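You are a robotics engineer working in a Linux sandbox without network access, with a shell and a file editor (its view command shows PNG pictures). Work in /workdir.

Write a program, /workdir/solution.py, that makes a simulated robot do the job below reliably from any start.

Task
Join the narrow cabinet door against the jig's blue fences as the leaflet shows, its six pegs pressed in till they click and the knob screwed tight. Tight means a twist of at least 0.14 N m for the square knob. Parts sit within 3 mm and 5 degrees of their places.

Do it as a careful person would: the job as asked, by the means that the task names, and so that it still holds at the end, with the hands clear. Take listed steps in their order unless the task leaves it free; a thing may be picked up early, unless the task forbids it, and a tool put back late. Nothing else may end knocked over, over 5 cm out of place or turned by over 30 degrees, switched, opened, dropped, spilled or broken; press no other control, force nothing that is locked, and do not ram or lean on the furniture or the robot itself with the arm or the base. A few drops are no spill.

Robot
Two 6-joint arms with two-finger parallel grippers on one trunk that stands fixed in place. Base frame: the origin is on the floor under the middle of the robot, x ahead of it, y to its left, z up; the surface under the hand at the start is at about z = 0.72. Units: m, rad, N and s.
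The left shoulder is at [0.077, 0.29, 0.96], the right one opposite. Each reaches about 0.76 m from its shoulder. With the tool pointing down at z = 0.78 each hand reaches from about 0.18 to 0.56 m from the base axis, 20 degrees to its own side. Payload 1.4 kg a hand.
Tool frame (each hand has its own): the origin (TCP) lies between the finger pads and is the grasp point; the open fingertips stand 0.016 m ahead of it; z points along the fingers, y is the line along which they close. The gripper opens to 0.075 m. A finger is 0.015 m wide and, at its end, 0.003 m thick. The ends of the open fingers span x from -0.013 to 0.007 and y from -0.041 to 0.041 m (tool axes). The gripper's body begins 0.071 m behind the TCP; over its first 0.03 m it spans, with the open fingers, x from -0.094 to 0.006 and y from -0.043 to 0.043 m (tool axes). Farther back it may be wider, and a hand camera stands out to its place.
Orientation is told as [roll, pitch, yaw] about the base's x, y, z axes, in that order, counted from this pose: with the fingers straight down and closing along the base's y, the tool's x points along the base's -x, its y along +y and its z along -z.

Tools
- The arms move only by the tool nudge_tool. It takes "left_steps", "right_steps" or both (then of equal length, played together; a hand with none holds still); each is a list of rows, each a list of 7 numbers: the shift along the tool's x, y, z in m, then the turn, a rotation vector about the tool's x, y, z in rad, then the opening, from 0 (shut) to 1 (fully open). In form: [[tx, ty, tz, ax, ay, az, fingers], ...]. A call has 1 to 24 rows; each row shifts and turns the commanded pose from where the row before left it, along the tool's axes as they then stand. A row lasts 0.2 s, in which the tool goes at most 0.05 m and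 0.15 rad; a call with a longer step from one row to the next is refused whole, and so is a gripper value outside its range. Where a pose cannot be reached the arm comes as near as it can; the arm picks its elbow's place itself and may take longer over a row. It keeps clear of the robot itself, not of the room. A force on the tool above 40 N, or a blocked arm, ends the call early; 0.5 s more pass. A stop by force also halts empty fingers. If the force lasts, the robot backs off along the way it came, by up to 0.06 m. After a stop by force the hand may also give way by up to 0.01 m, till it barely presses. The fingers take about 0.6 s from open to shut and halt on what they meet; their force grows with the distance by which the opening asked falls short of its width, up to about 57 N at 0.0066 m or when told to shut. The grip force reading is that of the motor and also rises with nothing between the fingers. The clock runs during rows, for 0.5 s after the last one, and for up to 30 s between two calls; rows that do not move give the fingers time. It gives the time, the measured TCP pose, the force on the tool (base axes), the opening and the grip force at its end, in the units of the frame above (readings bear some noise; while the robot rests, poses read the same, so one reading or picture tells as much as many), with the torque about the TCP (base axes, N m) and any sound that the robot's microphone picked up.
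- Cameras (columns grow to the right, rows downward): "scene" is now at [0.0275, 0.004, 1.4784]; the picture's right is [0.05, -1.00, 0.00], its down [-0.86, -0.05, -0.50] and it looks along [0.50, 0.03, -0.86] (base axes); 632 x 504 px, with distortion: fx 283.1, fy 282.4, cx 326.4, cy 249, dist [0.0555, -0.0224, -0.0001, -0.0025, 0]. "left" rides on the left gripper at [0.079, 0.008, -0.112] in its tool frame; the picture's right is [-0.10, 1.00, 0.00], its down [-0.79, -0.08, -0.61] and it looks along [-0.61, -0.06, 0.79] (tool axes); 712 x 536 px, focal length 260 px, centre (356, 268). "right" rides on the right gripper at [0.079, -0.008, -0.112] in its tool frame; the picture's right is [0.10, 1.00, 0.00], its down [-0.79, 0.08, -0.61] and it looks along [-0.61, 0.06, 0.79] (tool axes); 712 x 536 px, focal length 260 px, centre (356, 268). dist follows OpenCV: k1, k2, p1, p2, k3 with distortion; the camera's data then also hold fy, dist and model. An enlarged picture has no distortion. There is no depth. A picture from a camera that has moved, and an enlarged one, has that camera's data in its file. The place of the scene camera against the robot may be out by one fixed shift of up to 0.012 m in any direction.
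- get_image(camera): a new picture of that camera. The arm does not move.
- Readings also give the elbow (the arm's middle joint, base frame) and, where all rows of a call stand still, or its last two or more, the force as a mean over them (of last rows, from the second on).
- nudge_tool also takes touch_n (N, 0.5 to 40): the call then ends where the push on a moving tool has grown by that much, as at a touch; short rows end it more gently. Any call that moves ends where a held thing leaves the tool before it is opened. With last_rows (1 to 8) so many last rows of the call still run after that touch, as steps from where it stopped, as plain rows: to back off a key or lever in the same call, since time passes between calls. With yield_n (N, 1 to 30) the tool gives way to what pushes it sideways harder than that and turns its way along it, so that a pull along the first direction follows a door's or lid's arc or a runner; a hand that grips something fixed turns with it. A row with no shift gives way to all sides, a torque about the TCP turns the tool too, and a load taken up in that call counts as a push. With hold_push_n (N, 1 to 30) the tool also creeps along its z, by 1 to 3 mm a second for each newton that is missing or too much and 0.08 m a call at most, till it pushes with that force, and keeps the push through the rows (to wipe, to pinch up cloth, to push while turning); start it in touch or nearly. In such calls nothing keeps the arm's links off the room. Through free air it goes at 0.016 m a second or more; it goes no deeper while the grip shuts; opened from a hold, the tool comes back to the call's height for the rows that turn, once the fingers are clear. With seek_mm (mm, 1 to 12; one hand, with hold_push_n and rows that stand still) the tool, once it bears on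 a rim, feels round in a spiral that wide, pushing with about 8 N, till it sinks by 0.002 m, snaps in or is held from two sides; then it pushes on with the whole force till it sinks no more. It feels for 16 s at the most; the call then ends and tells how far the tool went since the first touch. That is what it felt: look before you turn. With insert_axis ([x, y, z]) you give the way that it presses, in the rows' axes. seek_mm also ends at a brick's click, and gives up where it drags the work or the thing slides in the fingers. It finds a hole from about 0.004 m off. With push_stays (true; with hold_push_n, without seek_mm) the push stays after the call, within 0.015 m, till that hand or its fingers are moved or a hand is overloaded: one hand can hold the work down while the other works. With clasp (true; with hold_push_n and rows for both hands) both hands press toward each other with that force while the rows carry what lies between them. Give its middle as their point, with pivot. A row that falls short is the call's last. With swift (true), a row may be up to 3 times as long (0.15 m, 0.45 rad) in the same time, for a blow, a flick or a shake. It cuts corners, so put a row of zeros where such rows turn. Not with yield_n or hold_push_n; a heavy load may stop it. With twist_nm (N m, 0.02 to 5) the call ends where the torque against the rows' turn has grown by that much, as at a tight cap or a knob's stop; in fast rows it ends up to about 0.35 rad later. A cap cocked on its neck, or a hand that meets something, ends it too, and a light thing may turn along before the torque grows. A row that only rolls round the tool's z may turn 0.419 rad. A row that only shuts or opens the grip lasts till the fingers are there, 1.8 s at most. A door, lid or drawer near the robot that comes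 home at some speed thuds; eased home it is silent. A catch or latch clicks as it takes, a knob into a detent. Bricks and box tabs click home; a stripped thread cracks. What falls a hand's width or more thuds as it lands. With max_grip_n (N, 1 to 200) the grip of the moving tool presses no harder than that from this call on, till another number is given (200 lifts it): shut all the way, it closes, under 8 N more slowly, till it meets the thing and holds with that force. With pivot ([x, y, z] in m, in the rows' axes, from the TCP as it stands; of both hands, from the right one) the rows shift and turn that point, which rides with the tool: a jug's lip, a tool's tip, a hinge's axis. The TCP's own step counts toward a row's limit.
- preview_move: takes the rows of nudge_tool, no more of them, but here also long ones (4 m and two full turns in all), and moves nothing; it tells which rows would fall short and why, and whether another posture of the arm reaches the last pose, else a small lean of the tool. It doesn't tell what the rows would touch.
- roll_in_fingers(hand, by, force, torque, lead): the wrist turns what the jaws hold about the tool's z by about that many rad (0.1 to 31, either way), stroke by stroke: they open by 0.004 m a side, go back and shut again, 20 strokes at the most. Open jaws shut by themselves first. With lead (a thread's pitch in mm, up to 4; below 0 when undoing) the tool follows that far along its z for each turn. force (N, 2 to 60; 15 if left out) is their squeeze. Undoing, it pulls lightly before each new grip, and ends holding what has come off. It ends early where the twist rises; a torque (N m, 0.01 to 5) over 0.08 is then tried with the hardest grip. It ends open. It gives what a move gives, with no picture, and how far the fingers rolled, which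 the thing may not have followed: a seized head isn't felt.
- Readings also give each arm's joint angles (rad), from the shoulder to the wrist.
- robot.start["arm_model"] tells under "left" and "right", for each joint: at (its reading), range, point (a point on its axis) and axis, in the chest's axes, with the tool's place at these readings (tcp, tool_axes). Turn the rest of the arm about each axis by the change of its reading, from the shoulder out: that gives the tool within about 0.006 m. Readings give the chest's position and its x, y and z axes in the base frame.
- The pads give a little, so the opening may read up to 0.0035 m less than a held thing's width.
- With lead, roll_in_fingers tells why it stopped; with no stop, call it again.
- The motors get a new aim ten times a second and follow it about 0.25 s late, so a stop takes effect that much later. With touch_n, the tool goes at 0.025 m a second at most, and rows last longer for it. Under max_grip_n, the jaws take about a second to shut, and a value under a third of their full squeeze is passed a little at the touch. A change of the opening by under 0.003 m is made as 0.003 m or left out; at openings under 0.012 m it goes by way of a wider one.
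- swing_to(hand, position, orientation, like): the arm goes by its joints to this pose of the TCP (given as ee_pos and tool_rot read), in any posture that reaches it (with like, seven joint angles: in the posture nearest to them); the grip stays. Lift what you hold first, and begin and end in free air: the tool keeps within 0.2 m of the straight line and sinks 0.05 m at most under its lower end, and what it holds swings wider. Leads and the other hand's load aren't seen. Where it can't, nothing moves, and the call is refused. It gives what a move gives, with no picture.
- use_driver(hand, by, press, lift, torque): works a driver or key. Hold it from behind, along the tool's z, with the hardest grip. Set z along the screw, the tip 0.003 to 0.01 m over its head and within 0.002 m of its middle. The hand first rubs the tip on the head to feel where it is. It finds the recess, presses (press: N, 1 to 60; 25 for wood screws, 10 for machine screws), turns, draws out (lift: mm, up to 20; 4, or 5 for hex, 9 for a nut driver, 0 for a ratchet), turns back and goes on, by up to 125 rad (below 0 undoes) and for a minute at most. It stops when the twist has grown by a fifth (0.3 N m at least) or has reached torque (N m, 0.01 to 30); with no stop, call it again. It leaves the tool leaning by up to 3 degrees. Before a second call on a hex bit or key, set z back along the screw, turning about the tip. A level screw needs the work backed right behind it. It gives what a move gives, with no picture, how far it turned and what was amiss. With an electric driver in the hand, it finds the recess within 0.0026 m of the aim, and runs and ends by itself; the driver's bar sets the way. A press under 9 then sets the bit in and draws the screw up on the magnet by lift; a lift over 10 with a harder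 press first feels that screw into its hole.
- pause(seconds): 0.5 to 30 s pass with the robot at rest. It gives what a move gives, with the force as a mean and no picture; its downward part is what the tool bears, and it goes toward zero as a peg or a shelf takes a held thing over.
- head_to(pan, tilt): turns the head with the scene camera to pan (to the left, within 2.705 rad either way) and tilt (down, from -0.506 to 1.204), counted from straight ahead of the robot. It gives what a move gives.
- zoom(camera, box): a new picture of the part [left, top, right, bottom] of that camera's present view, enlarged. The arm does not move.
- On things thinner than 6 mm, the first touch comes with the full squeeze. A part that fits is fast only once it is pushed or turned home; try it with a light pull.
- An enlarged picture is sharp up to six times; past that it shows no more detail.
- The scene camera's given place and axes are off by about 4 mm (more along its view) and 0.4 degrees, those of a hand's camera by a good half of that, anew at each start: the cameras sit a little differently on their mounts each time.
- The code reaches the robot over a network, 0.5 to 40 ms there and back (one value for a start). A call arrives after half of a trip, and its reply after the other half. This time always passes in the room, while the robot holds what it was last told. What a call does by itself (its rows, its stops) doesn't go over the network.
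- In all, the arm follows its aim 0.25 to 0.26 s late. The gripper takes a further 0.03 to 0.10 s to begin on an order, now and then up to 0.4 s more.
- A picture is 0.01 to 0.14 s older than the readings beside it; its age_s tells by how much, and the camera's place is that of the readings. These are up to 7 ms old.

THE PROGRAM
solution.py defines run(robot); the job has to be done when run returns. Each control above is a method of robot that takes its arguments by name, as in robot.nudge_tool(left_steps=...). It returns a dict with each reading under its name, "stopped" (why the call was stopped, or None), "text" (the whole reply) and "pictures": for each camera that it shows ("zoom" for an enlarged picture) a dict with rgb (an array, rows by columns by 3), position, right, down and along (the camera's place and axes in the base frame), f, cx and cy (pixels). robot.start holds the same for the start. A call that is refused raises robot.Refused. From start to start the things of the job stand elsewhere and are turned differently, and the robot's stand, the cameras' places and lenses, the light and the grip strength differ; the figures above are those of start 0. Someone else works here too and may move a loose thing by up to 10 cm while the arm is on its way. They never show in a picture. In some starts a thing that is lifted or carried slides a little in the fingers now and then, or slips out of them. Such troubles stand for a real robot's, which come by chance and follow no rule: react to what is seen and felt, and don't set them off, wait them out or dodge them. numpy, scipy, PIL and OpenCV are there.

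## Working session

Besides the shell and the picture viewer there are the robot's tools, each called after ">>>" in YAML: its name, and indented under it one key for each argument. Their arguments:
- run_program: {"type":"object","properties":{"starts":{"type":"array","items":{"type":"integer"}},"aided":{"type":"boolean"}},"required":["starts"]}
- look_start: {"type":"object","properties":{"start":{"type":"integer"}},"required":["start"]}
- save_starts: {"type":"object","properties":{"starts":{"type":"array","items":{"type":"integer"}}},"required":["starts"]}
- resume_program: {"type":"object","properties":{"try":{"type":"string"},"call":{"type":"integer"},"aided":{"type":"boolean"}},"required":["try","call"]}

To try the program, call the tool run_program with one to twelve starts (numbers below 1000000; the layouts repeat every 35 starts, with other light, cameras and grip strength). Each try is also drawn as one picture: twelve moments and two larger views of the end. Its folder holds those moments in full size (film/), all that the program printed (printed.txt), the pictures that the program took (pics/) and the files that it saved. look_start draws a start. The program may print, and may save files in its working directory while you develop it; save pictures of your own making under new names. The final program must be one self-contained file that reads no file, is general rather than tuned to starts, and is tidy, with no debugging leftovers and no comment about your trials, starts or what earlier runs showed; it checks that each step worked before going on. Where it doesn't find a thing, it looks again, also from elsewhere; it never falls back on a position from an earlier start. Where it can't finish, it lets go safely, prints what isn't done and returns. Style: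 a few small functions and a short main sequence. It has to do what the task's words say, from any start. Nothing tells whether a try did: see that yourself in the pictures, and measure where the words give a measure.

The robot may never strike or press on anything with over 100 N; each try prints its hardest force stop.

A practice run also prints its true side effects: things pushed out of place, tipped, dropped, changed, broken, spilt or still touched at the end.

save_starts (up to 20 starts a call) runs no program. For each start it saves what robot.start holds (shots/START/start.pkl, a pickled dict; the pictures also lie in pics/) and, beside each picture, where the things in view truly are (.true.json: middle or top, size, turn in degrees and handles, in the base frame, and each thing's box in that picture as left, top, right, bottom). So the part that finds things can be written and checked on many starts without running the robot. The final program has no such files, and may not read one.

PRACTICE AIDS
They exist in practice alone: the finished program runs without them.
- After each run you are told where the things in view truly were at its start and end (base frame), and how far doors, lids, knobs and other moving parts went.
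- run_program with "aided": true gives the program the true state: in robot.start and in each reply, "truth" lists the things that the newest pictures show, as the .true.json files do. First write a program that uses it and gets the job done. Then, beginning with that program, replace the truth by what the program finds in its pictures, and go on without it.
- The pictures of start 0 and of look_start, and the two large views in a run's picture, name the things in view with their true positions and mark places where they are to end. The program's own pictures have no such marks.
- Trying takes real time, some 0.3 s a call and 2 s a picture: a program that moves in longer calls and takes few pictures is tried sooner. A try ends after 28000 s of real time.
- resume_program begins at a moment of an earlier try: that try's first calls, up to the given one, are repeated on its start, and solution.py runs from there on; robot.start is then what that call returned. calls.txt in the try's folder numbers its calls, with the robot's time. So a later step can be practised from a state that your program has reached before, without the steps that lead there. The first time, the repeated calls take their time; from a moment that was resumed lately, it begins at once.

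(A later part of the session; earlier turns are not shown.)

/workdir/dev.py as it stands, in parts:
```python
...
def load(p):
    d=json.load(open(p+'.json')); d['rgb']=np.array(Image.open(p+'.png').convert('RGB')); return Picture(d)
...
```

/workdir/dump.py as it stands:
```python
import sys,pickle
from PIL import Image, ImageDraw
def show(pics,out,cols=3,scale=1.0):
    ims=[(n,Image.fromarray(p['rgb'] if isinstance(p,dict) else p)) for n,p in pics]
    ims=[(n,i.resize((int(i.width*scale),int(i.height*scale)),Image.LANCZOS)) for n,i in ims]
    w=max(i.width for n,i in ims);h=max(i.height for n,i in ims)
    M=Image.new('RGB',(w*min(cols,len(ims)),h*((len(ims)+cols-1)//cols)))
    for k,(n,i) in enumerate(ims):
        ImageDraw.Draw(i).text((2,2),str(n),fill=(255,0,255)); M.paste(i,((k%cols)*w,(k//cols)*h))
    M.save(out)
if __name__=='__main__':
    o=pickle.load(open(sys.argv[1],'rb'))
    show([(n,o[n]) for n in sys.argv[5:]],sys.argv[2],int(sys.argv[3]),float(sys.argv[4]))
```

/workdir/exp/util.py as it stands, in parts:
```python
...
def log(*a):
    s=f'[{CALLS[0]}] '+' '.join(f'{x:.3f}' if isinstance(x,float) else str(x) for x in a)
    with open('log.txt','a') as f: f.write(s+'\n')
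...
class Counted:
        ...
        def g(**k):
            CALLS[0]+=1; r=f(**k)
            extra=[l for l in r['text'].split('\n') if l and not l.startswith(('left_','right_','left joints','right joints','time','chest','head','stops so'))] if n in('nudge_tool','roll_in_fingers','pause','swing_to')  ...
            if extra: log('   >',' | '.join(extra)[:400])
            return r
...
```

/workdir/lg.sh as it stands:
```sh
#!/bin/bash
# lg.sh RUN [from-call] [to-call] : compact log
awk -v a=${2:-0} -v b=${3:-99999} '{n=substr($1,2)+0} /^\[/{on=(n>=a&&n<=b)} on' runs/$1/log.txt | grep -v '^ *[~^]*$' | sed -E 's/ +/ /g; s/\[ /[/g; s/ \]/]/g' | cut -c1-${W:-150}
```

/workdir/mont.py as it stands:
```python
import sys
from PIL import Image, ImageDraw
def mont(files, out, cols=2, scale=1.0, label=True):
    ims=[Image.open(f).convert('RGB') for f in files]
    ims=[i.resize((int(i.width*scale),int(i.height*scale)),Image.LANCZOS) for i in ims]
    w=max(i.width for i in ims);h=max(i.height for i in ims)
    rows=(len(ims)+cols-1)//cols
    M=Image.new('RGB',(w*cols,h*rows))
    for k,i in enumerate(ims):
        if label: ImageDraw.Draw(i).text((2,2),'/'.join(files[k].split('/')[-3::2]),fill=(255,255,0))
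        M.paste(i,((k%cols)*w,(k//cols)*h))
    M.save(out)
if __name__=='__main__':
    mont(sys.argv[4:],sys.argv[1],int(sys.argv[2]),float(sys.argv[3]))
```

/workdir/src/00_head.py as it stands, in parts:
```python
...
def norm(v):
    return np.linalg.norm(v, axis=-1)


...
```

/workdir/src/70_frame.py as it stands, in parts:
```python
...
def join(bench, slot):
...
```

```bash
cd /workdir && cat mk_holds.py t_hold.py; grep -h "hold peg\|grasp.*peg" runs/041_start5/log.txt | cut -c1-140
```

```text
"""dataset of first hold pictures with grasp-time holds"""
exec(open('dev.py').read())
import re
out=[]
for run in ['041_start%d'%n for n in (1,4,5,6,8,9,13)]:
    R=pickle.load(open(f'runs/{run}/rec.pkl','rb')); cp=pickle.load(open(f'runs/{run}/cp_7.pkl','rb'))
    pics=sorted(glob.glob(f'runs/{run}/pics/*.png'),key=lambda f:int(os.path.basename(f).split('_')[0]))
    L=open(f'runs/{run}/log.txt').read().split('\n'); g=None
    for l in L:
        m=re.match(r'\[(\d+)\] grasp (\w+) (peg|knob) \[(.*?)\] tilt (\S+) miss \[(.*?)\]',l)
        if m: g=m
        h=re.match(r'\[(\d+)\] o\d+ hold (peg|knob)',l)
        if h and g and int(h[1])-int(g[1])<5:
            c=int(g[1]); r=[x for x in R if x['call']<=c][-1]; side=g[2]; miss=np.array(g[6].split(),float)*np.r_[[.001]*3,[DEG]*3]
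            target=twisted(r['pose'],-miss); tilt=np.arcsin(-target[2,0]); yaw=np.arctan2(target[1,1],target[0,1])-np.pi/2
            z=float(g[4].split()[2]); standing=z>0.735
            point=target[:3,3]+turn((0,0,yaw))@pinch(tilt,0.007 if g[3]=='knob' else 0.004 if standing else 0.0056)
            if g[3]=='knob': cands=[flat(*point-0.021*UP,yaw)]
            elif standing: cands=[flat(*point-0.001*UP,yaw)]
            else: cands=[flat(*point,yaw+k*np.pi)@pose(axes=turn((0,-np.pi/2,0)))@pose((0,0,-0.0036)) for k in (0,1)]
            read=[x for x in R if x['call']<=int(h[1])][-1]['read']; arm=cp['arms'][side=='right']
            want=(read@arm['mount'])[:3,3]
            p=min((p for p in pics if 'zoom' in p),key=lambda p:norm(np.array(json.load(open(p[:-4]+'.json'))['position'])-want)+1e-6*abs(int(os.path.basename(p).split('_')[0])-int(h[1])))
            Ts=[inverse(r['pose'])@T for T in cands]
            for T in Ts: T[1,3]=0
            pic=load(p[:-4]); w=0.0124 if g[3]=='peg' else .029
            fs=[Fit([pic],np.eye(4),arm['mount'],FIXED,[(Thing(g[3],T),spread(.001,.0005,.001,.02,.06,.02))],gripper_things(np.eye(4),w)).search().refine() for T in Ts]
            k=int(np.argmax([f.matches[0] for f in fs]))
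            if fs[k].matches[0]>0.7: out.append(dict(run=run,kind=g[3],standing=standing,tilt=round(tilt/DEG),pic=p[:-4],mount=arm['mount'],T=Ts[k],T1=fs[k].poses()[1],w=w))
            g=None
pickle.dump(out,open('holds.pkl','wb')); print(len(out))
exec(open('dev.py').read())
D=pickle.load(open('holds.pkl','rb'))
def depth(d,pic):
    f=Fit([pic],np.eye(4),d['mount'],FIXED,[(Thing(d['kind'],d['T1']),spread(.005,.002,.005,.05,.2,.05))],gripper_things(np.eye(4),d['w'])).refine((4,3,3,3,3))
    P=f.poses()[1]; e=d['mount'][:3,3]; tip=(0,0,-.017) if d['kind']=='peg' else (0,0,0)
    return (norm(P[:3,3]-e)-norm(d['T'][:3,3]-e))*1000,(norm(apply(P,tip)-e)-norm(apply(d['T'],tip)-e))*1000,twist_to(d['T'],P)[4]/DEG,f.matches[0]
for d in D:
    a=load(d['pic']); b=load(d['pic']); b.tone=cv2.GaussianBlur(b.rgb.astype(np.float32)/130,(0,0),0.9)
    print(d['run'][4:],d['kind'],'S' if d['standing'] else 'L',d['tilt'],np.round(depth(d,a),1),np.round(depth(d,b),1))
[497] grasp right peg [ 0.44 -0.24  0.74] tilt 20 miss [ 0.4 -0.5 -0.  -0.3  1.4 -0. ] [-1.1  0.2  1.1]
[500] o88 hold peg 0.89 w12.4 [-1.7  0.1  2.6 -0.3  2.6  0. ]
[503] o90 hold peg 0.91 w12.4 [ 0.1  0.   0.   0.3 -0.8 -0.1]
[534] o93 hold peg 0.87 w12.4 [ 0.  -0.  -0.1  0.   3.   0. ]
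[558] o96 hold peg 0.92 w12.4 [ 0.   0.  -0.   0.1  1.8 -0. ]
[580] o99 hold peg 0.86 w12.4 [ 0.   0.  -0.1  0.2  0.3 -0.1]
[604] o102 hold peg 0.90 w12.4 [-0.1  0.   0.   0.1  1.6 -0.1]
[630] o105 hold peg 0.85 w12.4 [-0.  -0.  -0.4 -0.1  7.5  0.1]
[722] grasp right peg [ 0.44 -0.28  0.74] tilt 20 miss [0.6 0.2 0.3 0.  1.1 0.1] [1.1 0.1 0.1]
[725] o114 hold peg 0.89 w12.6 [-1.3 -0.   1.7  2.1  1.5 -0.7]
[728] o116 hold peg 0.78 w12.6 [-0.   0.1  0.1  0.2 -0.2 -0.1]
[754] o119 hold peg 0.85 w12.6 [ 0.   0.  -0.1 -0.2 -0.   0.1]
[819] grasp right peg [ 0.37 -0.24  0.73] tilt 45 miss [-1.5 -0.5 -0.8 -0.3  2.2 -0.1] [-2.9 -0.9  5.2]
[822] o126 hold peg 0.91 w12.4 [ 2.4 -0.1 -3.9 -0.1  7.   0.4]
[826] o128 hold peg 0.86 w12.4 [-0.  -0.   0.3 -0.1 -1.3 -0. ]
[851] o131 hold peg 0.87 w12.4 [ 0.   0.  -0.1 -0.   0.3  0.1]
[875] o134 hold peg 0.93 w12.4 [ -2.1   0.3   3.9   0.7 -10.8   1.7]
[885] o137 hold peg 0.92 w12.4 [-0.1  0.   0.1  0.   0.4  0. ]
[895] o140 hold peg 0.93 w12.4 [-0.  -0.1  0.1 -0.1 -0.  -0.1]
[904] o143 hold peg 0.95 w12.4 [-0.   0.1 -0.1  0.2  2.   0.3]
[916] o145 hold peg 0.84 w12.4 [-0.1 -0.2 -0.  -0.2  0.6 -0.2]
[956] grasp right peg [ 0.37 -0.24  0.73] tilt 45 miss [-0.3  0.  -0.4 -0.3  2.1 -1. ] [-1.  -0.4  1.8]
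[959] o151 hold peg 0.91 w12.4 [ 1.3  0.  -2.6  0.2  6.3  0.3]
[963] o153 hold peg 0.85 w12.4 [ 0.2 -0.  -0.2 -0.  -0.7  0.2]
[988] o156 hold peg 0.92 w12.4 [ 0.  -0.   0.2  0.   1.9  0.1]
[1068] grasp left peg [0.49 0.01 0.76] tilt 19 miss [-0.2  0.  -0.3  0.7  0.7  0. ] [-0.5  0.6 -0.8]
[1123] grasp right peg [ 0.57 -0.33  0.73] tilt 20 miss [-0.1 -0.2  0.1  0.   0.8 -1.6] [1.9 0.3 0.1]
[1126] o166 hold peg 0.99 w12.6 [ 0.1  0.1  0.2  0.2 -0.2  0.5]
[1128] o167 hold peg 1.00 w12.6 [ 0.2 -0.  -0.4 -0.  -0.1  0.1]
[1161] grasp left peg [ 0.29 -0.1   0.73] tilt 45 miss [-0.   0.4 -0.9  1.2  0.6  0.8] [-0.4  3.2  2.2]
[1164] o172 hold peg 0.90 w12.4 [ 2.6  0.3 -3.7 -0.4  6.5 -0.2]
[1194] grasp right peg [0.26 0.04 0.73] tilt -28 miss [ 0.3  0.2  0.3 -0.8  0.5 -1.4] [ 0.9 -0.7  0.2]
[1197] o177 hold peg 0.94 w12.4 [ 0.   0.1  0.1 -0.1 -1.3  0.2]
[1200] o179 hold peg 0.89 w12.4 [-0.   0.   0.2 -0.1  0.8  0.1]
[1394] grasp left peg [0.42 0.01 0.76] tilt 20 miss [-0.5  0.2 -0.   0.5  0.8  0. ] [-0.9  0.8 -0.9]
[1439] grasp right peg [ 0.54 -0.29  0.73] tilt 10 miss [ 0.1  0.1 -0.7 -0.1  0.8 -0.7] [-0.8  0.   1.1]
[1442] o197 hold peg 0.92 w12.8 [-1.   0.1  1.2  0.  -0.7  0.5]
[1444] o198 hold peg 0.93 w12.8 [-0.2  0.1  0.4 -0.  -0.2  0. ]
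[1484] grasp right peg [ 0.29 -0.1   0.73] tilt -28 miss [ 0.2 -0.2 -0.8  0.2  2.8 -1.2] [-2.1 -1.5 10.6]
[1487] o203 hold peg 0.97 w12.4 [-1.6  0.2  0.5 -0.7  1.2  1.3]
[1491] o205 hold peg 0.98 w12.4 [-0.2 -0.   0.1 -0.1 -1.   0.1]
[1603] grasp right peg [ 0.58 -0.21  0.73] tilt 30 miss [ 0.1  0.1  0.1 -0.1  0.3 -0.3] [-1.7  0.1 -0.3]
[1606] o217 hold peg 0.99 w12.4 [-1.   0.1 -1.   0.1 -0.1  0.3]
[1608] o218 hold peg 0.98 w12.4 [ 0.  -0.  -0.3  0.  -0.3  0.1]
[1641] grasp left peg [ 0.29 -0.05  0.73] tilt 40 miss [ 0.2 -0.3 -0.5  1.3  0.8 -0. ] [-0.1  0.6 -0.3]
[1644] o223 hold peg 0.78 w12.4 [ 0.1 -0.2 -0.1 -0.2  0.6 -0.2]
[1648] o225 hold peg 0.99 w12.4 [ 0.1  0.2  0.1  0.2 -1.4  0.4]
```

```bash
cd /workdir && grep -h "depth\|grasp.*peg\|clicked" runs/041_start5/log.txt | cut -c1-120; python t_hold.py
```

```text
[497] grasp right peg [ 0.44 -0.24  0.74] tilt 20 miss [ 0.4 -0.5 -0.  -0.3  1.4 -0. ] [-1.1  0.2  1.1]
[530] depth peg [-2.23 -1.28  1.77] [1.3 0.4 8.8]
[554] depth peg [-1.31 -0.35  1.94] [-2.4 -1.4  9. ]
[576] depth peg [-0.68 -0.29  1.39] [ 0.1 -0.7  6.2]
[600] depth peg [-2.36 -1.27  1.08] [ 0.4 -0.7  6.8]
[626] depth peg [-1.35 -0.7   1.6 ] [-0.4 -0.3  7.8]
[654] depth peg [-1.97 -0.92  3.3 ] [-1.7 -1.2  1.3]
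[679] clicked True [1.8 1.8 7.5]
[722] grasp right peg [ 0.44 -0.28  0.74] tilt 20 miss [0.6 0.2 0.3 0.  1.1 0.1] [1.1 0.1 0.1]
[750] depth peg [-0.42 -0.24  1.39] [-1.   0.1  7.9]
[776] depth peg [-0.62 -0.45  3.58] [-0.1 -0.4  2.7]
[794] clicked True [ 2.   1.6 17.9]
[819] grasp right peg [ 0.37 -0.24  0.73] tilt 45 miss [-1.5 -0.5 -0.8 -0.3  2.2 -0.1] [-2.9 -0.9  5.2]
[847] depth peg [ 0.92 -1.25 -1.64] [-0.4 -0.3  6.3]
[871] depth peg [ 1.04 -1.75 -2.  ] [-3.1 -0.6  7.7]
[881] depth peg [ -2.45  -1.41 -20.44] [ 2.3 -1.  10.6]
[891] depth peg [ -1.14  -2.63 -17.9 ] [ 2.3  0.8 11.1]
[900] depth peg [  0.5   -1.19 -15.32] [-0.8  1.2  8.4]
[912] depth peg [ -0.38  -2.07 -12.19] [-2.1 -1.8  8.7]
[956] grasp right peg [ 0.37 -0.24  0.73] tilt 45 miss [-0.3  0.  -0.4 -0.3  2.1 -1. ] [-1.  -0.4  1.8]
[984] depth peg [-0.32 -2.03 -0.72] [1.3 1.  6.9]
[1011] depth peg [ 0.12 -1.54  4.63] [-0.7  1.5  6.3]
[1030] clicked False [-1.3  4.6 31.3]
[1068] grasp left peg [0.49 0.01 0.76] tilt 19 miss [-0.2  0.  -0.3  0.7  0.7  0. ] [-0.5  0.6 -0.8]
[1085] clicked True [ 0.6  0.1 17.1]
[1123] grasp right peg [ 0.57 -0.33  0.73] tilt 20 miss [-0.1 -0.2  0.1  0.   0.8 -1.6] [1.9 0.3 0.1]
[1161] grasp left peg [ 0.29 -0.1   0.73] tilt 45 miss [-0.   0.4 -0.9  1.2  0.6  0.8] [-0.4  3.2  2.2]
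[1194] grasp right peg [0.26 0.04 0.73] tilt -28 miss [ 0.3  0.2  0.3 -0.8  0.5 -1.4] [ 0.9 -0.7  0.2]
[1281] depth peg [4.89 3.45 6.01] [-0.5  1.6  6.2]
[1299] clicked False [-6.8 -4.4 33.2]
[1394] grasp left peg [0.42 0.01 0.76] tilt 20 miss [-0.5  0.2 -0.   0.5  0.8  0. ] [-0.9  0.8 -0.9]
[1404] clicked True [-0.1 -1.   8.5]
[1439] grasp right peg [ 0.54 -0.29  0.73] tilt 10 miss [ 0.1  0.1 -0.7 -0.1  0.8 -0.7] [-0.8  0.   1.1]
[1484] grasp right peg [ 0.29 -0.1   0.73] tilt -28 miss [ 0.2 -0.2 -0.8  0.2  2.8 -1.2] [-2.1 -1.5 10.6]
[1510] depth peg [-1.45 -1.29  2.81] [0.1 0.  6.4]
[1522] clicked True [ 1.8  0.4 15.4]
[1603] grasp right peg [ 0.58 -0.21  0.73] tilt 30 miss [ 0.1  0.1  0.1 -0.1  0.3 -0.3] [-1.7  0.1 -0.3]
[1641] grasp left peg [ 0.29 -0.05  0.73] tilt 40 miss [ 0.2 -0.3 -0.5  1.3  0.8 -0. ] [-0.1  0.6 -0.3]
[1665] depth peg [0.41 0.13 3.36] [-0.2  0.1  1.8]
[1689] clicked False [-1.4 -2.7 32. ]
[1758] depth knob [-1.66  2.26  8.72] [0.  0.  8.4]
start1 peg S 30 [3.2 2.5 2.9 0.9] [3.  2.5 2.2 0.7]
start1 peg L 45 [0.6 0.6 0.1 0.9] [0.6 0.6 0.3 0.7]
start1 peg L 45 [ 1.1  1.2 -0.2  0.9] [0.7 0.7 0.3 0.6]
start1 peg L 45 [ 1.2  1.2 -0.5  0.8] [1.  1.  0.3 0.6]
start1 peg L -28 [ 0.8 -0.4  4.2  0.9] [ 0.6 -0.5  3.9  0.9]
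start4 peg L 45 [-0.4 -0.5  0.2  0.9] [-0.2 -0.3 -0.1  0.8]
start4 peg L 45 [-0.  -0.1 -0.3  0.9] [-0.3 -0.3 -0.1  0.7]
start4 peg L 40 [1.3 1.3 0.  0.9] [1.  1.1 0.4 0.8]
start4 peg L 40 [ 1.8  1.9 -0.3  0.9] [1.6 1.6 0.1 0.8]
start4 peg L 20 [ 0.3  0.5 -0.3  1. ] [ 0.3  0.5 -0.4  0.9]
start4 peg L 45 [1.  1.1 0.4 0.8] [0.4 0.5 0.8 0.6]
start4 peg L 45 [1.4 1.4 0.2 0.9] [0.7 0.8 0.6 0.6]
start4 peg L 45 [-0.4 -0.4  1.1  0.8] [-1.  -1.   1.1  0.7]
start4 peg L 45 [0.9 1.  1.1 0.8] [0.8 0.9 0.9 0.5]
start4 peg L 45 [ 1.1  1.  -0.8  0.8] [ 0.2  0.1 -0.   0.5]
start5 peg S 20 [3.1 2.7 1.8 0.8] [2.8 2.4 1.8 0.7]
start5 peg S 20 [1.7 1.4 1.5 0.9] [1.5 1.2 1.6 0.8]
start5 peg L 45 [-1.3 -1.3  0.6  0.8] [-1.7 -1.7  0.8  0.7]
start5 peg L 45 [-0.4 -0.4  1.   0.8] [-0.6 -0.6  1.1  0.7]
start5 peg L 20 [ 0.6  0.7 -0.6  1. ] [ 0.5  0.6 -0.7  1. ]
start5 peg L 45 [-0.5 -0.5  1.2  0.8] [-0.6 -0.6  0.9  0.5]
start5 peg L -28 [1.3 0.6 2.5 0.8] [1.2 0.5 2.5 0.8]
start5 peg L 10 [ 2.5  2.3 -1.   0.9] [ 2.4  2.2 -1.2  0.8]
start5 peg L -28 [2.  1.9 0.3 0.9] [1.2 0.1 3.6 0.8]
start5 peg L 30 [-0.9 -0.6 -1.2  0.9] [-0.8 -0.6 -1.1  0.9]
start5 peg L 40 [-0.6 -0.5  0.8  0.8] [-1.2 -1.2  1.2  0.5]
start5 knob L 30 [ 0.4  0.4 -0.3  1. ] [ 0.2  0.2 -0.   0.9]
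start6 peg L 45 [-0.8 -1.  -3.8  0.7] [-0.4 -0.7 -4.5  0.5]
start6 peg L 45 [0.9 1.  1.1 0.8] [0.7 0.7 0.8 0.6]
start6 peg L 45 [ 0.1 -0.2 -3.5  0.8] [-0.  -0.3 -3.7  0.6]
start6 peg L -28 [ 0.1 -0.9  3.7  0.9] [ 0.  -0.9  3.5  0.8]
start6 peg L 40 [ 1.6  1.6 -0.3  0.8] [0.5 0.5 0.  0.7]
start6 peg L 20 [ 1.1  1.4 -0.9  0.9] [ 0.9  1.1 -0.8  0.8]
start6 peg L -28 [ 2.7  2.8 -0.3  0.9] [ 2.6  2.8 -0.3  0.9]
start6 peg L 40 [-0.9 -1.1  2.   0.9] [-1.  -1.2  2.1  0.8]
start6 peg L 40 [0.7 0.7 0.2 1. ] [0.5 0.5 0.2 0.9]
start6 peg L 40 [-0.9 -1.  -0.5  0.9] [-0.5 -0.5  1.   0.5]
start8 peg S 30 [2.5 2.1 2.6 0.9] [2.2 1.8 2.3 0.8]
start8 peg S 20 [2.1 1.8 2.  0.8] [1.7 1.4 1.9 0.7]
start8 peg L 45 [-1.8 -1.9 -0.3  0.8] [-2.3 -2.3  0.2  0.6]
start8 peg L 45 [-0.  -0.1 -0.3  0.8] [-0.5 -0.5  0.   0.6]
start8 peg L 45 [ 1.   0.9 -0.2  0.8] [0.4 0.4 0.1 0.6]
start8 peg L 45 [ 0.5  0.4 -0.2  0.8] [-0.1 -0.1  0.1  0.6]
start8 peg L 45 [ 1.   1.  -0.3  0.8] [ 0.4  0.4 -0.   0.6]
start9 peg S 20 [1.1 0.8 2.1 0.8] [1.1 0.8 1.9 0.7]
start9 peg L 40 [0.4 0.4 0.4 0.8] [-0.1 -0.   0.9  0.5]
start13 peg S 40 [1.  0.3 2.7 0.9] [1.  0.2 2.8 0.8]
start13 peg L 30 [-0.8 -0.8 -0.1  0.8] [-1.2 -1.2  0.1  0.8]
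start13 peg L 30 [-1.6 -1.6 -0.   0.8] [-1.9 -1.9  0.1  0.8]
start13 peg L 30 [-1.3 -1.4 -0.6  0.9] [-2.2 -2.2  0.   0.8]
start13 peg L 30 [-1.5 -1.6 -0.2  0.9] [-2.4 -2.4  0.3  0.8]
start13 peg L 30 [-1.3 -1.3 -0.   0.8] [-1.7 -1.7  0.2  0.8]
```

```bash
cd /workdir && python - <<'E'
import re,glob,numpy as np
for f in sorted(glob.glob('runs/0[2-4]*/log.txt')):
    prev=None
    for l in open(f):
        m=re.match(r'\[(\d+)\] grasp (\w+) ([a-z ]+) \[(.*?)\] tilt (\S+)',l)
        if m: g=m; n=0
        h=re.match(r'\[(\d+)\] o(\d+) hold ([a-z ]+) ([\d.]+) w(\S+) \[(.*?)\]',l)
        if h:
            n+=1; v=np.array(h[6].split(),float)
            if h[3] not in('peg',) and (np.linalg.norm(v[:3])>1.6 or np.abs(v[3:]).max()>2.5): print(f[5:-8],h[1],'o'+h[2],h[3],'n',n,'tilt',g[5],h[4],v)
E
```

```text
021_start4 197 o44 rail n 3 tilt 40 0.88 [ 0.4 -0.  -0.6 -0.   3.9  0.2]
023_start20 160 o34 panel n 2 tilt 50 0.75 [ 1.7 -0.   1.7  0.6  1.9 -0.5]
023_start20 240 o47 rail n 2 tilt 20 0.82 [ 1.2 -0.   3.6  0.1 -0.8  0.1]
029_start20 462 o2 knob n 1 tilt 50 0.58 [-1.9  0.8 -0.5 -0.4 -0.8  1. ]
033_start20 455 o2 knob n 1 tilt 50 0.86 [-2.9  0.   0.8 -0.2  0.1  0.5]
034_start20 458 o2 knob n 1 tilt 50 0.90 [-3.1  0.1  1.2  0.1  0.5  0. ]
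035_start20 457 o2 knob n 1 tilt 50 0.92 [-4.6  0.1  0.3  0.   0.1 -0.1]
038_start20 1064 o3 knob n 1 tilt 50 0.72 [-3.8  0.2 -3.2  0.1  4.8 -0.3]
039_start20 1148 o16 knob n 1 tilt 50 0.92 [-2.1  0.2 -0.8 -0.  -0.4  0.8]
041_start1 337 o54 panel n 1 tilt 20 0.87 [-2.6 -0.   0.2  0.2 -0.5 -0.4]
041_start10 183 o33 panel n 1 tilt 40 0.83 [-2.1  0.1  0.3 -0.  -0.1  0.2]
041_start2 110 o20 rail n 1 tilt 10 0.88 [-2.3  0.3 -0.   0.1  0.4  0.1]
041_start2 341 o60 knob rail n 1 tilt 45 0.90 [-1.5 -0.   0.8 -0.3  0.  -0.4]
041_start3 112 o22 rail n 2 tilt -10 0.91 [-1.5 -0.   2.5  0.1 -4.   0.1]
041_start4 357 o60 knob rail n 1 tilt 30 0.92 [-2.   0.1  0.7  0.   0.3  0.1]
041_start5 97 o20 rail n 1 tilt 10 0.92 [-2.1 -0.  -0.   0.  -0.2  0.1]
041_start5 270 o51 panel n 2 tilt 10 0.79 [ 0.2 -0.1  2.6  0.3 -0.7  0.1]
041_start9 220 o42 rail n 2 tilt 30 0.92 [ 3.2  0.1  6.  -0.3  0.   0.2]
041_start9 339 o61 knob rail n 1 tilt 40 0.94 [-12.2   0.5   9.7  -0.7   0.3  -0.9]
```

```bash
cd /workdir && python - <<'E'
import re,glob,numpy as np
for f in sorted(glob.glob('runs/041*/log.txt')+glob.glob('runs/036*/log.txt')):
    on=False
    for l in open(f):
        m=re.match(r'\[(\d+)\] grasp (\w+) ([a-z ]+) \[(.*?)\] tilt (\S+)',l)
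        if m: g=m; seq=[]; on=m[3]=='peg' and float(m[4].split()[2])>0.75
        if re.match(r'\[(\d+)\] depth peg',l): seq=[]; on=True
        p=re.match(r'\[(\d+)\]\s+press \[(.*?)\] flex \[.*?\] \[(.*?)\]',l)
        if p and on:
            a=np.array(p[2].split(),float); F=np.array(p[3].split(),float)
            if a[2]<-10: seq.append((round(30+a[2],1),round(F[2])))
        c=re.match(r'\[(\d+)\] clicked (\w+)',l)
        if c: print(f[5:-8],c[1],'pick',g[5],c[2],' '.join(f'{d}:{F}' for d,F in seq[::2]+seq[-1:])); on=False
        if re.match(r'\[(\d+)\] proud',l): print('     ',l.strip())
E
```

```text
036_start20 507 pick 30 True 
      [512] proud 0.017
036_start20 576 pick 30 True 
      [581] proud -0.252
036_start20 645 pick -37 True 
      [650] proud -0.037
036_start20 721 pick 45 False 
      [726] proud 0.418
      [731] proud 0.755
036_start20 758 pick 20 True 10.6:4 11.3:3 11.2:6 11.3:14 12.4:11
      [763] proud -0.698
036_start20 874 pick -37 True 
      [879] proud 0.167
036_start20 1038 pick -37 True 
      [1043] proud 0.506
041_start1 595 pick 30 True 3.6:1 3.5:1 4.4:1 4.3:4 5.0:4 5.3:6 8.1:3 6.9:9 7.7:10 7.7:13 8.7:16 10.3:16 14.6:15 14.6:15
      [600] proud -1.063
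041_start1 678 pick 30 True 4.0:0 4.8:3 5.9:4 7.3:4 8.5:6 10.3:8 11.5:9 12.0:10
      [683] proud -0.084
041_start13 595 pick 40 True 2.5:8 4.8:8 5.4:10 6.8:11 7.1:14 7.0:18 9.0:18 9.6:21 9.6:21
      [600] proud -1.141
041_start4 654 pick 45 False 4.0:2 4.4:2 5.4:4 4.2:7 4.7:11 3.2:16 3.4:20 3.4:24 5.0:25 8.1:27 10.5:28 11.3:31 11.0:32
      [659] proud 0.508
      [662] proud 3.380
041_start4 712 pick 29 True 8.5:1 8.4:2 7.4:6 8.6:4 7.5:9 8.4:10 10.0:10
      [717] proud -0.134
041_start4 1115 pick 40 False 7.1:4 6.3:8 5.6:11 5.0:16 5.3:18 4.6:22 3.4:25 4.1:28 6.7:28 8.6:30 8.7:32
      [1120] proud -0.812
041_start5 679 pick 20 True 3.7:1 3.5:0 3.6:2 4.5:1 5.1:3 5.6:3 6.9:1 6.7:3 7.7:2 8.6:5 8.9:6 10.2:9 11.4:8
      [684] proud -0.274
041_start5 794 pick 20 True 4.0:4 4.5:4 6.2:5 6.9:5 7.8:9 8.6:12 9.3:15 10.1:18 11.1:21 11.1:21
      [799] proud -0.975
041_start5 1030 pick 45 False 4.4:6 4.1:10 3.1:15 4.0:17 4.1:20 5.0:22 5.0:26 5.5:28 8.8:28 9.6:31 9.6:31
      [1035] proud 4.525
      [1040] proud 3.072
041_start5 1085 pick 19 True 9.1:0 9.5:-1 9.6:5 9.6:5 9.8:9 9.6:14 10.0:16 10.9:17 10.9:17
      [1090] proud -0.675
041_start5 1299 pick -28 False 6.0:6 5.6:9 5.9:13 8.2:15 10.9:18 10.6:22 11.5:27 15.6:26 16.2:30 15.5:33
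      [1362] proud 3.096
041_start5 1404 pick 20 True 9.4:1 9.3:3 9.4:3 9.5:7 11.6:9
      [1409] proud 0.288
041_start5 1522 pick -28 True 3.3:6 5.9:7 6.8:9 7.9:10 8.6:12 10.0:14 10.0:14
      [1527] proud -0.702
041_start5 1689 pick 40 False 2.9:3 3.6:5 4.7:6 7.4:6 7.7:8 8.6:11 8.2:14 10.7:15 9.6:20 9.7:22 8.6:26 9.7:29 8.0:32
      [1694] proud -1.127
041_start6 763 pick -28 True 3.9:5 7.0:6 6.6:10 6.9:12 8.2:16 9.2:18 12.3:16
      [768] proud -0.563
041_start6 852 pick 40 True 6.8:6 6.3:8 8.2:9
      [857] proud -0.044
041_start6 961 pick -28 True 3.1:6 5.2:7 6.1:10 7.1:12 6.5:15 9.1:16 9.1:16
      [966] proud -0.192
041_start6 1151 pick 40 False 4.8:2 5.5:4 5.9:5 3.8:12 3.7:14 2.5:18 2.3:22 0.6:28 2.8:28 4.9:30 5.0:33
      [1156] proud 2.137
041_start8 522 pick 30 True 2.4:1 2.7:0 3.9:3 4.8:4 5.2:8 7.4:9 7.8:12 7.8:16 9.1:18 11.5:20 12.9:23 13.5:25 13.5:25
      [527] proud -0.717
041_start8 588 pick 20 True 3.8:2 4.5:3 7.1:5 8.1:8 10.1:8 11.2:12 11.9:12
      [593] proud -0.533
041_start9 530 pick 20 True 4.5:8 7.0:5 6.9:10 8.3:12 8.4:16 9.9:18 12.4:15
      [535] proud -0.151
```

```bash
cd /workdir && cat t_ins.py; python t_ins.py 2>&1 | head -70
```

```text
exec(open('dev.py').read())
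import re
for n in (1,4,5,6,8,9,13):
    R=pickle.load(open(f'runs/041_start{n}/rec.pkl','rb')); start=pickle.load(open(f'shots/{n}/start.pkl','rb'))
    seen=[]
    for l in open(f'runs/041_start{n}/log.txt'):
        m=re.match(r'\[(\d+)\] depth peg \[(.*?)\]',l)
        if not m: continue
        c=int(m[1]); r=[x for x in R if x['call']<=c][-1]; T=r['pose']; L=Linkage(start,r['side']); d=float(m[2].split()[2])
        key=(round(np.arcsin(-T[2,0])/DEG/8),d>0,round(T[0,3]/0.05))
        if key in seen: continue
        seen.append(key)
        slack=np.minimum(r['q']-L.limits[0],L.limits[1]-r['q'])
        piv=L.chain(r['q'])[2]
        print(n,c,r['side'][0],'d%.0f'%d,'tilt %.0f'%(np.arcsin(-T[2,0])/DEG),'zdir %.0f'%(np.arctan2(T[1,2],T[0,2])/DEG),T[:3,3].round(3),'minslack J%d %.2f'%(slack.argmin(),slack.min()),'body',apply(T,(-.094,0,-.071)).round(3),'J6',piv[5].round(3))
print(L.limits)
1 569 r d4 tilt 31 zdir 30 [ 0.54 -0.04  0.78] minslack J2 0.98 body [ 0.57 -0.02  0.89] J6 [ 0.51 -0.05  0.92]
1 663 r d4 tilt 29 zdir 30 [ 0.47 -0.04  0.78] minslack J3 1.29 body [ 0.51 -0.01  0.89] J6 [ 0.45 -0.05  0.92]
1 739 l d-11 tilt -48 zdir -88 [0.55 0.12 0.78] minslack J5 0.42 body [0.55 0.24 0.76] J6 [0.55 0.25 0.84]
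1 1006 l d-17 tilt -52 zdir -90 [0.54 0.12 0.79] minslack J5 0.40 body [0.54 0.24 0.76] J6 [0.55 0.26 0.84]
1 1138 r d-2 tilt 60 zdir 31 [0.54 0.1  0.77] minslack J1 1.01 body [0.52 0.1  0.89] J6 [0.46 0.06 0.88]
1 1226 r d4 tilt 65 zdir 30 [0.53 0.1  0.77] minslack J3 0.92 body [0.51 0.09 0.88] J6 [0.45 0.06 0.87]
4 512 r d-16 tilt -50 zdir -44 [ 0.53 -0.03  0.79] minslack J2 0.15 body [0.45 0.05 0.76] J6 [0.45 0.06 0.84]
4 630 r d4 tilt -46 zdir 91 [ 0.54 -0.05  0.77] minslack J5 0.20 body [ 0.54 -0.16  0.76] J6 [ 0.55 -0.17  0.83]
4 809 r d-3 tilt -51 zdir 106 [ 0.47 -0.04  0.78] minslack J5 0.56 body [ 0.5  -0.15  0.75] J6 [ 0.52 -0.17  0.82]
4 867 r d-5 tilt -53 zdir 105 [ 0.47 -0.04  0.78] minslack J5 0.56 body [ 0.5  -0.15  0.75] J6 [ 0.51 -0.17  0.82]
4 1068 r d1 tilt -49 zdir 107 [ 0.47 -0.04  0.77] minslack J5 0.55 body [ 0.5  -0.16  0.75] J6 [ 0.51 -0.17  0.83]
4 1919 l d-16 tilt -52 zdir -89 [0.54 0.12 0.79] minslack J5 0.41 body [0.54 0.23 0.76] J6 [0.54 0.25 0.84]
5 530 r d2 tilt 20 zdir 29 [ 0.48 -0.14  0.78] minslack J3 1.02 body [ 0.54 -0.11  0.88] J6 [ 0.49 -0.14  0.92]
5 554 r d2 tilt 22 zdir 30 [ 0.48 -0.14  0.78] minslack J3 1.11 body [ 0.53 -0.11  0.88] J6 [ 0.48 -0.15  0.92]
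5 654 r d3 tilt 34 zdir 31 [ 0.48 -0.14  0.78] minslack J2 1.13 body [ 0.52 -0.12  0.89] J6 [ 0.46 -0.16  0.91]
5 750 r d1 tilt 19 zdir 21 [ 0.41 -0.14  0.78] minslack J2 1.13 body [ 0.48 -0.13  0.88] J6 [ 0.43 -0.15  0.92]
5 847 r d-2 tilt -43 zdir 106 [ 0.49 -0.    0.77] minslack J5 0.39 body [ 0.52 -0.12  0.76] J6 [ 0.53 -0.12  0.84]
5 881 r d-20 tilt -53 zdir 105 [ 0.49 -0.01  0.79] minslack J5 0.45 body [ 0.52 -0.11  0.76] J6 [ 0.54 -0.14  0.84]
5 891 r d-18 tilt -51 zdir 105 [ 0.49 -0.01  0.79] minslack J5 0.45 body [ 0.52 -0.12  0.76] J6 [ 0.54 -0.13  0.84]
5 1011 r d5 tilt -41 zdir 107 [ 0.49 -0.    0.77] minslack J5 0.37 body [ 0.52 -0.12  0.76] J6 [ 0.53 -0.12  0.84]
5 1281 r d6 tilt 52 zdir 1 [0.4  0.   0.77] minslack J4 0.92 body [0.41 0.01 0.89] J6 [0.34 0.   0.89]
5 1510 r d3 tilt 60 zdir 30 [0.48 0.15 0.77] minslack J1 0.99 body [0.47 0.14 0.89] J6 [0.41 0.1  0.88]
5 1665 l d3 tilt -53 zdir -106 [0.42 0.16 0.77] minslack J3 0.62 body [0.45 0.27 0.74] J6 [0.45 0.29 0.82]
6 480 r d-12 tilt -48 zdir -44 [ 0.58 -0.07  0.78] minslack J5 0.29 body [0.5  0.01 0.76] J6 [0.5  0.01 0.84]
6 750 l d2 tilt 61 zdir -30 [ 0.58 -0.08  0.77] minslack J1 0.90 body [ 0.56 -0.07  0.89] J6 [ 0.51 -0.03  0.87]
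6 847 r d5 tilt -47 zdir -46 [ 0.51 -0.08  0.77] minslack J5 0.41 body [0.43 0.01 0.75] J6 [0.43 0.01 0.83]
6 949 l d3 tilt 60 zdir 0 [0.58 0.06 0.77] minslack J4 1.05 body [0.56 0.06 0.89] J6 [0.5  0.06 0.87]
6 1131 l d4 tilt -57 zdir 30 [0.51 0.06 0.77] minslack J5 0.09 body [0.41 0.   0.73] J6 [ 0.41 -0.01  0.81]
8 498 r d4 tilt 30 zdir 29 [ 0.54 -0.04  0.78] minslack J2 0.99 body [ 0.58 -0.02  0.89] J6 [ 0.51 -0.05  0.92]
8 575 r d4 tilt 20 zdir 30 [ 0.47 -0.04  0.78] minslack J3 1.05 body [ 0.52 -0.01  0.88] J6 [ 0.46 -0.04  0.92]
8 645 r d-17 tilt -50 zdir -14 [0.54 0.11 0.79] minslack J5 0.00 body [0.42 0.14 0.76] J6 [0.4  0.15 0.84]
9 517 r d4 tilt 19 zdir 15 [ 0.54 -0.18  0.78] minslack J3 0.93 body [ 0.6  -0.17  0.88] J6 [ 0.54 -0.19  0.92]
9 584 r d-5 tilt -53 zdir 92 [ 0.47 -0.19  0.78] minslack J4 0.60 body [ 0.47 -0.31  0.75] J6 [ 0.48 -0.33  0.82]
13 579 r d3 tilt 40 zdir 15 [ 0.58 -0.14  0.78] minslack J1 1.14 body [ 0.61 -0.13  0.89] J6 [ 0.54 -0.15  0.9 ]
13 673 r d-5 tilt -63 zdir 92 [ 0.52 -0.14  0.78] minslack J4 0.41 body [ 0.52 -0.25  0.73] J6 [ 0.53 -0.28  0.8 ]
[[-2.55 -1.51  0.36 -1.51  0.06 -2.03]
 [ 2.99  2.03  3.02  1.51  3.08  2.03]]
```

```bash
cd /workdir && ./lg.sh 041_start2 385 432 | grep -v "press \["; ls runs/041_start2 | head -5; ls runs/041_start2/film | head -20
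```

```text
[386] o68 inspect knob rail 0.85 0.82 [-0.1 -0. 0.1]
[386] offset knob rail -0.292 -0.378 -0.045
[386] DONE 5 join 608
[386] plan stile right 2.000 0.600
[388] o69 look right 0.87 arm [-0.1 0.8 -1.8 -0.1 -0.2 0.1] stile 0.98 [0.4 -0.2 -0.1]
[393] grasp right stile [0.28 0.02 0.72] tilt 20 miss [0.3 0.2 0.7 -0.4 0.3 -0.1] [-0.3 -1.4 1.1]
[396] o70 hold stile 0.99 w41.8 [-0.4 -0.6 -0. -0. -0.3 -0.4]
[398] o71 hold stile 1.00 w41.8 [-0. -0. -0.1 0. -0. 0.]
[399] o72 look right 0.78 arm [0.2 -0.4 0. -0. 0.1 -0.1]
[405] put right stile [0.42 0.01 0.73] miss [-1.1 -0.1 -0.4 -0.3 0.6 0.1] [-3.9 -3.4 7.6]
[410] o73 inspect stile 1.00 0.83 [-0.4 -0.1 0.4]
[410] offset stile -40.278 -3.591 -0.066
[412] o74 look right 0.80 arm [-0.5 0.8 0.1 0. -0. 0.] stile 0.88 [0.3 0.4 -0.]
[418] beside right 22 [-0.77 -5.1 0.38]
[419] o75 look right 0.81 arm [-0.4 -0.1 0.4 0. 0.2 0.1] stile 0.95 [0.3 0.7 0.]
[419] nudge stile right 4.091 4.294
[425] o76 inspect stile 0.75 0.64 [-0.1 -0.1 0.]
[425] offset stile -53.132 -2.076 0.045
[427] o77 look left 0.38 arm [1.6 0.1 0.6 0.1 0.4 0.1] stile 0.37 [-1.4 0.2 0.1]
[427] TROUBLE find_again < come_beside < push_forward < slide_home < join < attempt Trouble('the stile is not where it was')
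calls.txt
film
film.png
log.txt
o001_look.jpg
00_0s.png
01_26s.png
02_59s.png
03_86s.png
04_111s.png
05_144s.png
06_191s.png
07_241s.png
08_306s.png
09_383s.png
10_502s.png
11_601s.png
```

```bash
cd /workdir && python mont.py /tmp/m.png 2 1 runs/041_start2/o073_inspect.jpg runs/041_start2/o075_look.jpg runs/041_start2/o076_inspect.jpg runs/041_start2/o077_look.jpg; sed -n 410,428p runs/041_start2/calls.txt | cut -c1-220
```

```text
410 524.3 s zoom
411 528.5 s nudge_tool
412 528.5 s get_image
413 530.4 s nudge_tool
414 531.3 s nudge_tool
415 532.2 s nudge_tool
416 533.1 s nudge_tool
417 534.1 s nudge_tool
418 535.0 s nudge_tool
419 535.0 s get_image
420 536.4 s nudge_tool
421 537.7 s nudge_tool
422 539.0 s nudge_tool
423 540.5 s nudge_tool
424 542.2 s swing_to
425 542.2 s zoom
426 547.2 s nudge_tool
427 547.2 s get_image
428 549.2 s nudge_tool
```

View /tmp/m.png

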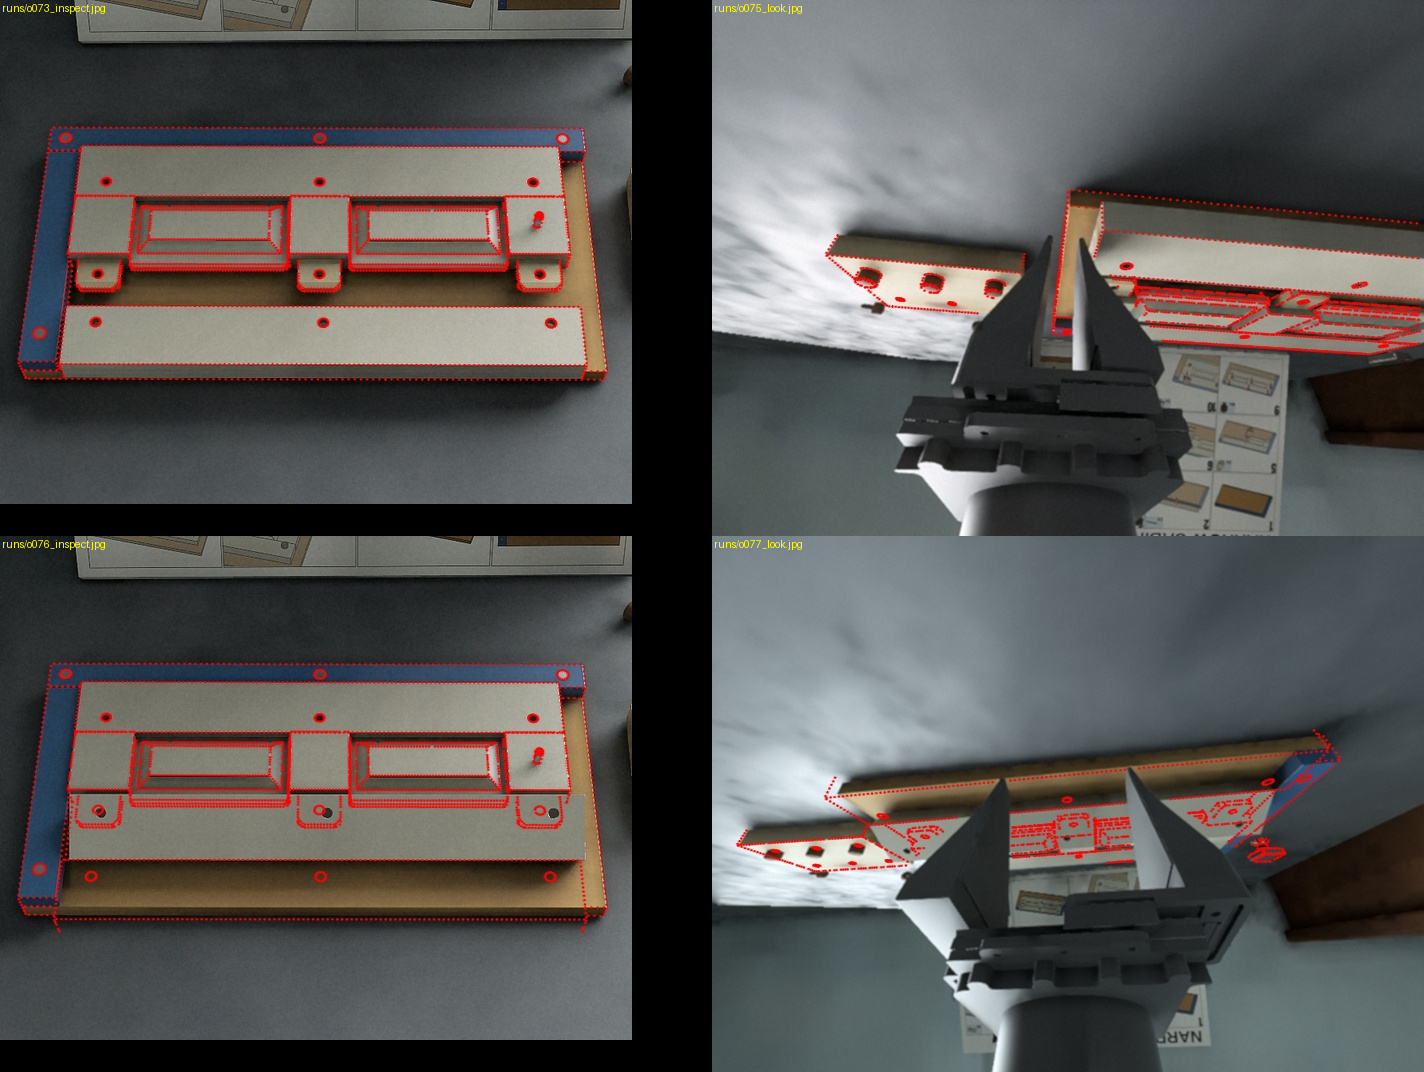

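```bash
cd /workdir && ls runs/041_start2 | grep -v jpg; cat runs/041_start2/printed.txt | cut -c1-600 | head -30; python - <<'E'
exec(open('dev.py').read())
R=pickle.load(open('runs/041_start2/rec.pkl','rb'))
for r in R:
    if 411<=r['call']<=426: print(r['call'],r['by'],r['side'],(r['pose'][:3,3]*1000).round(1),r['reply'][r['side']+'_width'],r['reply'][r['side']+'_ft_force'],r['reply'][r['side']+'_grip_force'],r['reply']['stopped'],[l for l in r['reply']['text'].split('\n') if 'heard' in l])
E
python - <<'E'
from PIL import Image
import glob
f=[g for g in glob.glob('/workdir/runs/041_start2/pics/*.png')]
f.sort(key=lambda p:int(p.split('/')[-1].split('_')[0])); print(f[-24:])
E
```

```text
calls.txt
film
film.png
log.txt
pics
printed.txt
rec.pkl
solution.py
FAILED Trouble('the stile is not where it was')
411 follow right [ 414.2 -171.1  779.9] 0.0139 [0.3, 0.9, 0.6] 0.1 None []
413 follow right [ 414.  -170.1  762.1] 0.0139 [0.8, -0.1, 1.1] 0.1 None []
414 lower right [ 414.4 -170.4  761.2] 0.0139 [0.3, -0.8, 1.0] 0.1 None []
415 lower right [ 414.5 -170.5  761.1] 0.0139 [-0.6, 0.6, 0.1] 0.1 None []
416 lower right [ 414.5 -170.6  759.4] 0.0139 [-0.9, -0.5, 1.4] 0.0 None []
417 lower right [ 416.  -170.2  759.8] 0.0139 [-1.2, -0.4, 0.3] 0.0 None []
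418 lower right [ 416.2 -170.   758.3] 0.0139 [-1.1, -0.3, 0.2] 0.1 None []
420 nudge_aside right [ 421.3 -172.7  759.9] 0.0309 [1.0, 0.7, -0.4] 0.0 None []
421 nudge_aside right [ 420.5 -172.1  759.4] 0.0129 [0.2, -0.1, 0.8] 0.1 None []
422 follow right [ 422.4 -172.3  784.4] 0.0129 [1.4, 0.1, -1.5] 0.2 None []
423 follow right [ 424.3 -172.   881. ] 0.0129 [0.8, 0.0, -0.8] 0.0 None []
426 follow left [366.2  14.7 777.2] 0.0704 [-0.5, 1.9, 1.2] 0.0 None []
['/workdir/runs/041_start2/pics/477_zoom.png', '/workdir/runs/041_start2/pics/478_zoom.png', '/workdir/runs/041_start2/pics/480_right.png', '/workdir/runs/041_start2/pics/487_zoom.png', '/workdir/runs/041_start2/pics/488_zoom.png', '/workdir/runs/041_start2/pics/489_zoom.png', '/workdir/runs/041_start2/pics/490_zoom.png', '/workdir/runs/041_start2/pics/491_zoom.png', '/workdir/runs/041_start2/pics/492_zoom.png', '/workdir/runs/041_start2/pics/494_right.png', '/workdir/runs/041_start2/pics/500_zoom.png', '/workdir/runs/041_start2/pics/501_zoom.png', '/workdir/runs/041_start2/pics/502_zoom.png', '/workdir/runs/041_start2/pics/503_zoom.png', '/workdir/runs/041_start2/pics/504_zoom.png', '/workdir/runs/041_start2/pics/505_zoom.png', '/workdir/runs/041_start2/pics/507_right.png', '/workdir/runs/041_start2/pics/514_zoom.png', '/workdir/runs/041_start2/pics/515_zoom.png', '/workdir/runs/041_start2/pics/516_zoom.png', '/workdir/runs/041_start2/pics/517_zoom.png', '/workdir/runs/041_start2/pics/518_zoom.png', '/workdir/runs/041_start2/pics/519_zoom.png', '/workdir/runs/041_start2/pics/521_right.png']
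```

```bash
cd /workdir && ./lg.sh 041_start13 40 75 | grep -v "press \["; ./lg.sh 041_start13 500 530 | grep -v "press \["; ls runs/041_start13/o0{1,8}*.jpg | tr '\n' ' '
```

```text
[41] o10 hold stile 0.98 w42.0 [0.4 -0.3 0.3 0. -0.1 1.3]
[43] o11 hold stile 0.94 w42.0 [-0.1 -0.2 0.1 0. 0. 0.1]
[44] o12 look left 0.56 arm [0.3 0.5 -0. -0.1 0.1 0.2]
[50] put left stile [0.57 0.01 0.73] miss [2. -1.3 -1.8 -0.1 -0.6 -0.2] [2.7 -2.3 4.6]
[55] o13 inspect stile 1.00 0.95 [-0.2 0.1 0.2]
[55] offset stile -32.680 -4.579 -0.124
[57] o14 look left 0.65 arm [-1.2 -1.1 1. -0. 0.2 -0.2] stile 0.32 [-1.5 -0. -0.1]
[57] TROUBLE find_again < come_beside < push_forward < slide_home < join < attempt Trouble('the stile is not where it was')
[65] plan stile left 2.302 0.781
[68] o15 look left 0.72 arm [-0.9 -0.3 0.3 -0.1 -0.1 0.1] stile 0.99 [-0.2 0.9 0.1]
[73] grasp left stile [0.52 -0.03 0.73] tilt 50 miss [0.4 -0.3 0.6 0. 0.2 -0.] [-2.7 0.3 0.9]
[503] beside left 22 [-5.33 0.19 -0.57]
[506] shift [13.6 0.7 -1.2] err [-5.6 -0. 1.9] dq [-17. 28. -48.] q3 1.15 [-2.1 -1.1 7.2]
[506] pushed [-0.6 -0.1 1.9 -0.4 1.3 0.3] [-2.1 -1.1 7.2]
[510] o87 inspect stile 0.88 0.86 [-0.2 0.1 0.2]
[510] offset stile -0.261 -0.327 -0.013
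[510] DONE 6 join 806
[511] CHECKPOINT 7
[512] o88 inspect stile 0.88 0.87 [-0.2 0. 0.2]
[512] offset stile -0.270 -0.427 -0.013
[512] plan peg right 1.811 1.729
[514] o89 look right 0.79 arm [-0.1 1.1 0.6 -0.1 -0.2 0.]
[514] o90 peg 0.52 [22.1 0.7 -16. -80.2 -61.4 -80.1]
[514] TROUBLE find_peg_again < pick < fetch < fit_in < set_peg < attempt Trouble('the peg is not where it was')
[523] o91 inspect stile 0.89 0.87 [-0.1 0. 0.2]
[523] offset stile -0.269 -0.438 -0.004
[523] plan peg right 1.812 1.730
[525] o92 look right 0.76 arm [-0.2 1. 0.1 0. -0.1 0.]
[525] o93 peg 0.52 [22.6 2.1 -16. -80.2 -61.4 -80.1]
[525] TROUBLE find_peg_again < pick < fetch < fit_in < set_peg < attempt Trouble('the peg is not where it was')
runs/041_start13/o010_hold.jpg runs/041_start13/o011_hold.jpg runs/041_start13/o012_look.jpg runs/041_start13/o013_inspect.jpg runs/041_start13/o014_look.jpg runs/041_start13/o015_look.jpg runs/041_start13/o016_hold.jpg runs/041_start13/o017_hold.jpg runs/041_start13/o018_look.jpg runs/041_start13/o019_inspect.jpg runs/041_start13/o080_hold.jpg runs/041_start13/o081_look.jpg runs/041_start13/o082_inspect.jpg runs/041_start13/o083_look.jpg runs/041_start13/o084_look.jpg runs/041_start13/o085_inspect.jpg runs/041_start13/o086_look.jpg runs/041_start13/o087_inspect.jpg runs/041_start13/o088_inspect.jpg runs/041_start13/o089_look.jpg 
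```

```bash
cd /workdir && python mont.py /tmp/m.png 2 1 runs/041_start13/o013_inspect.jpg runs/041_start13/o014_look.jpg runs/041_start13/o089_look.jpg runs/041_start13/o090_peg.jpg
```

```text
(no output)
```

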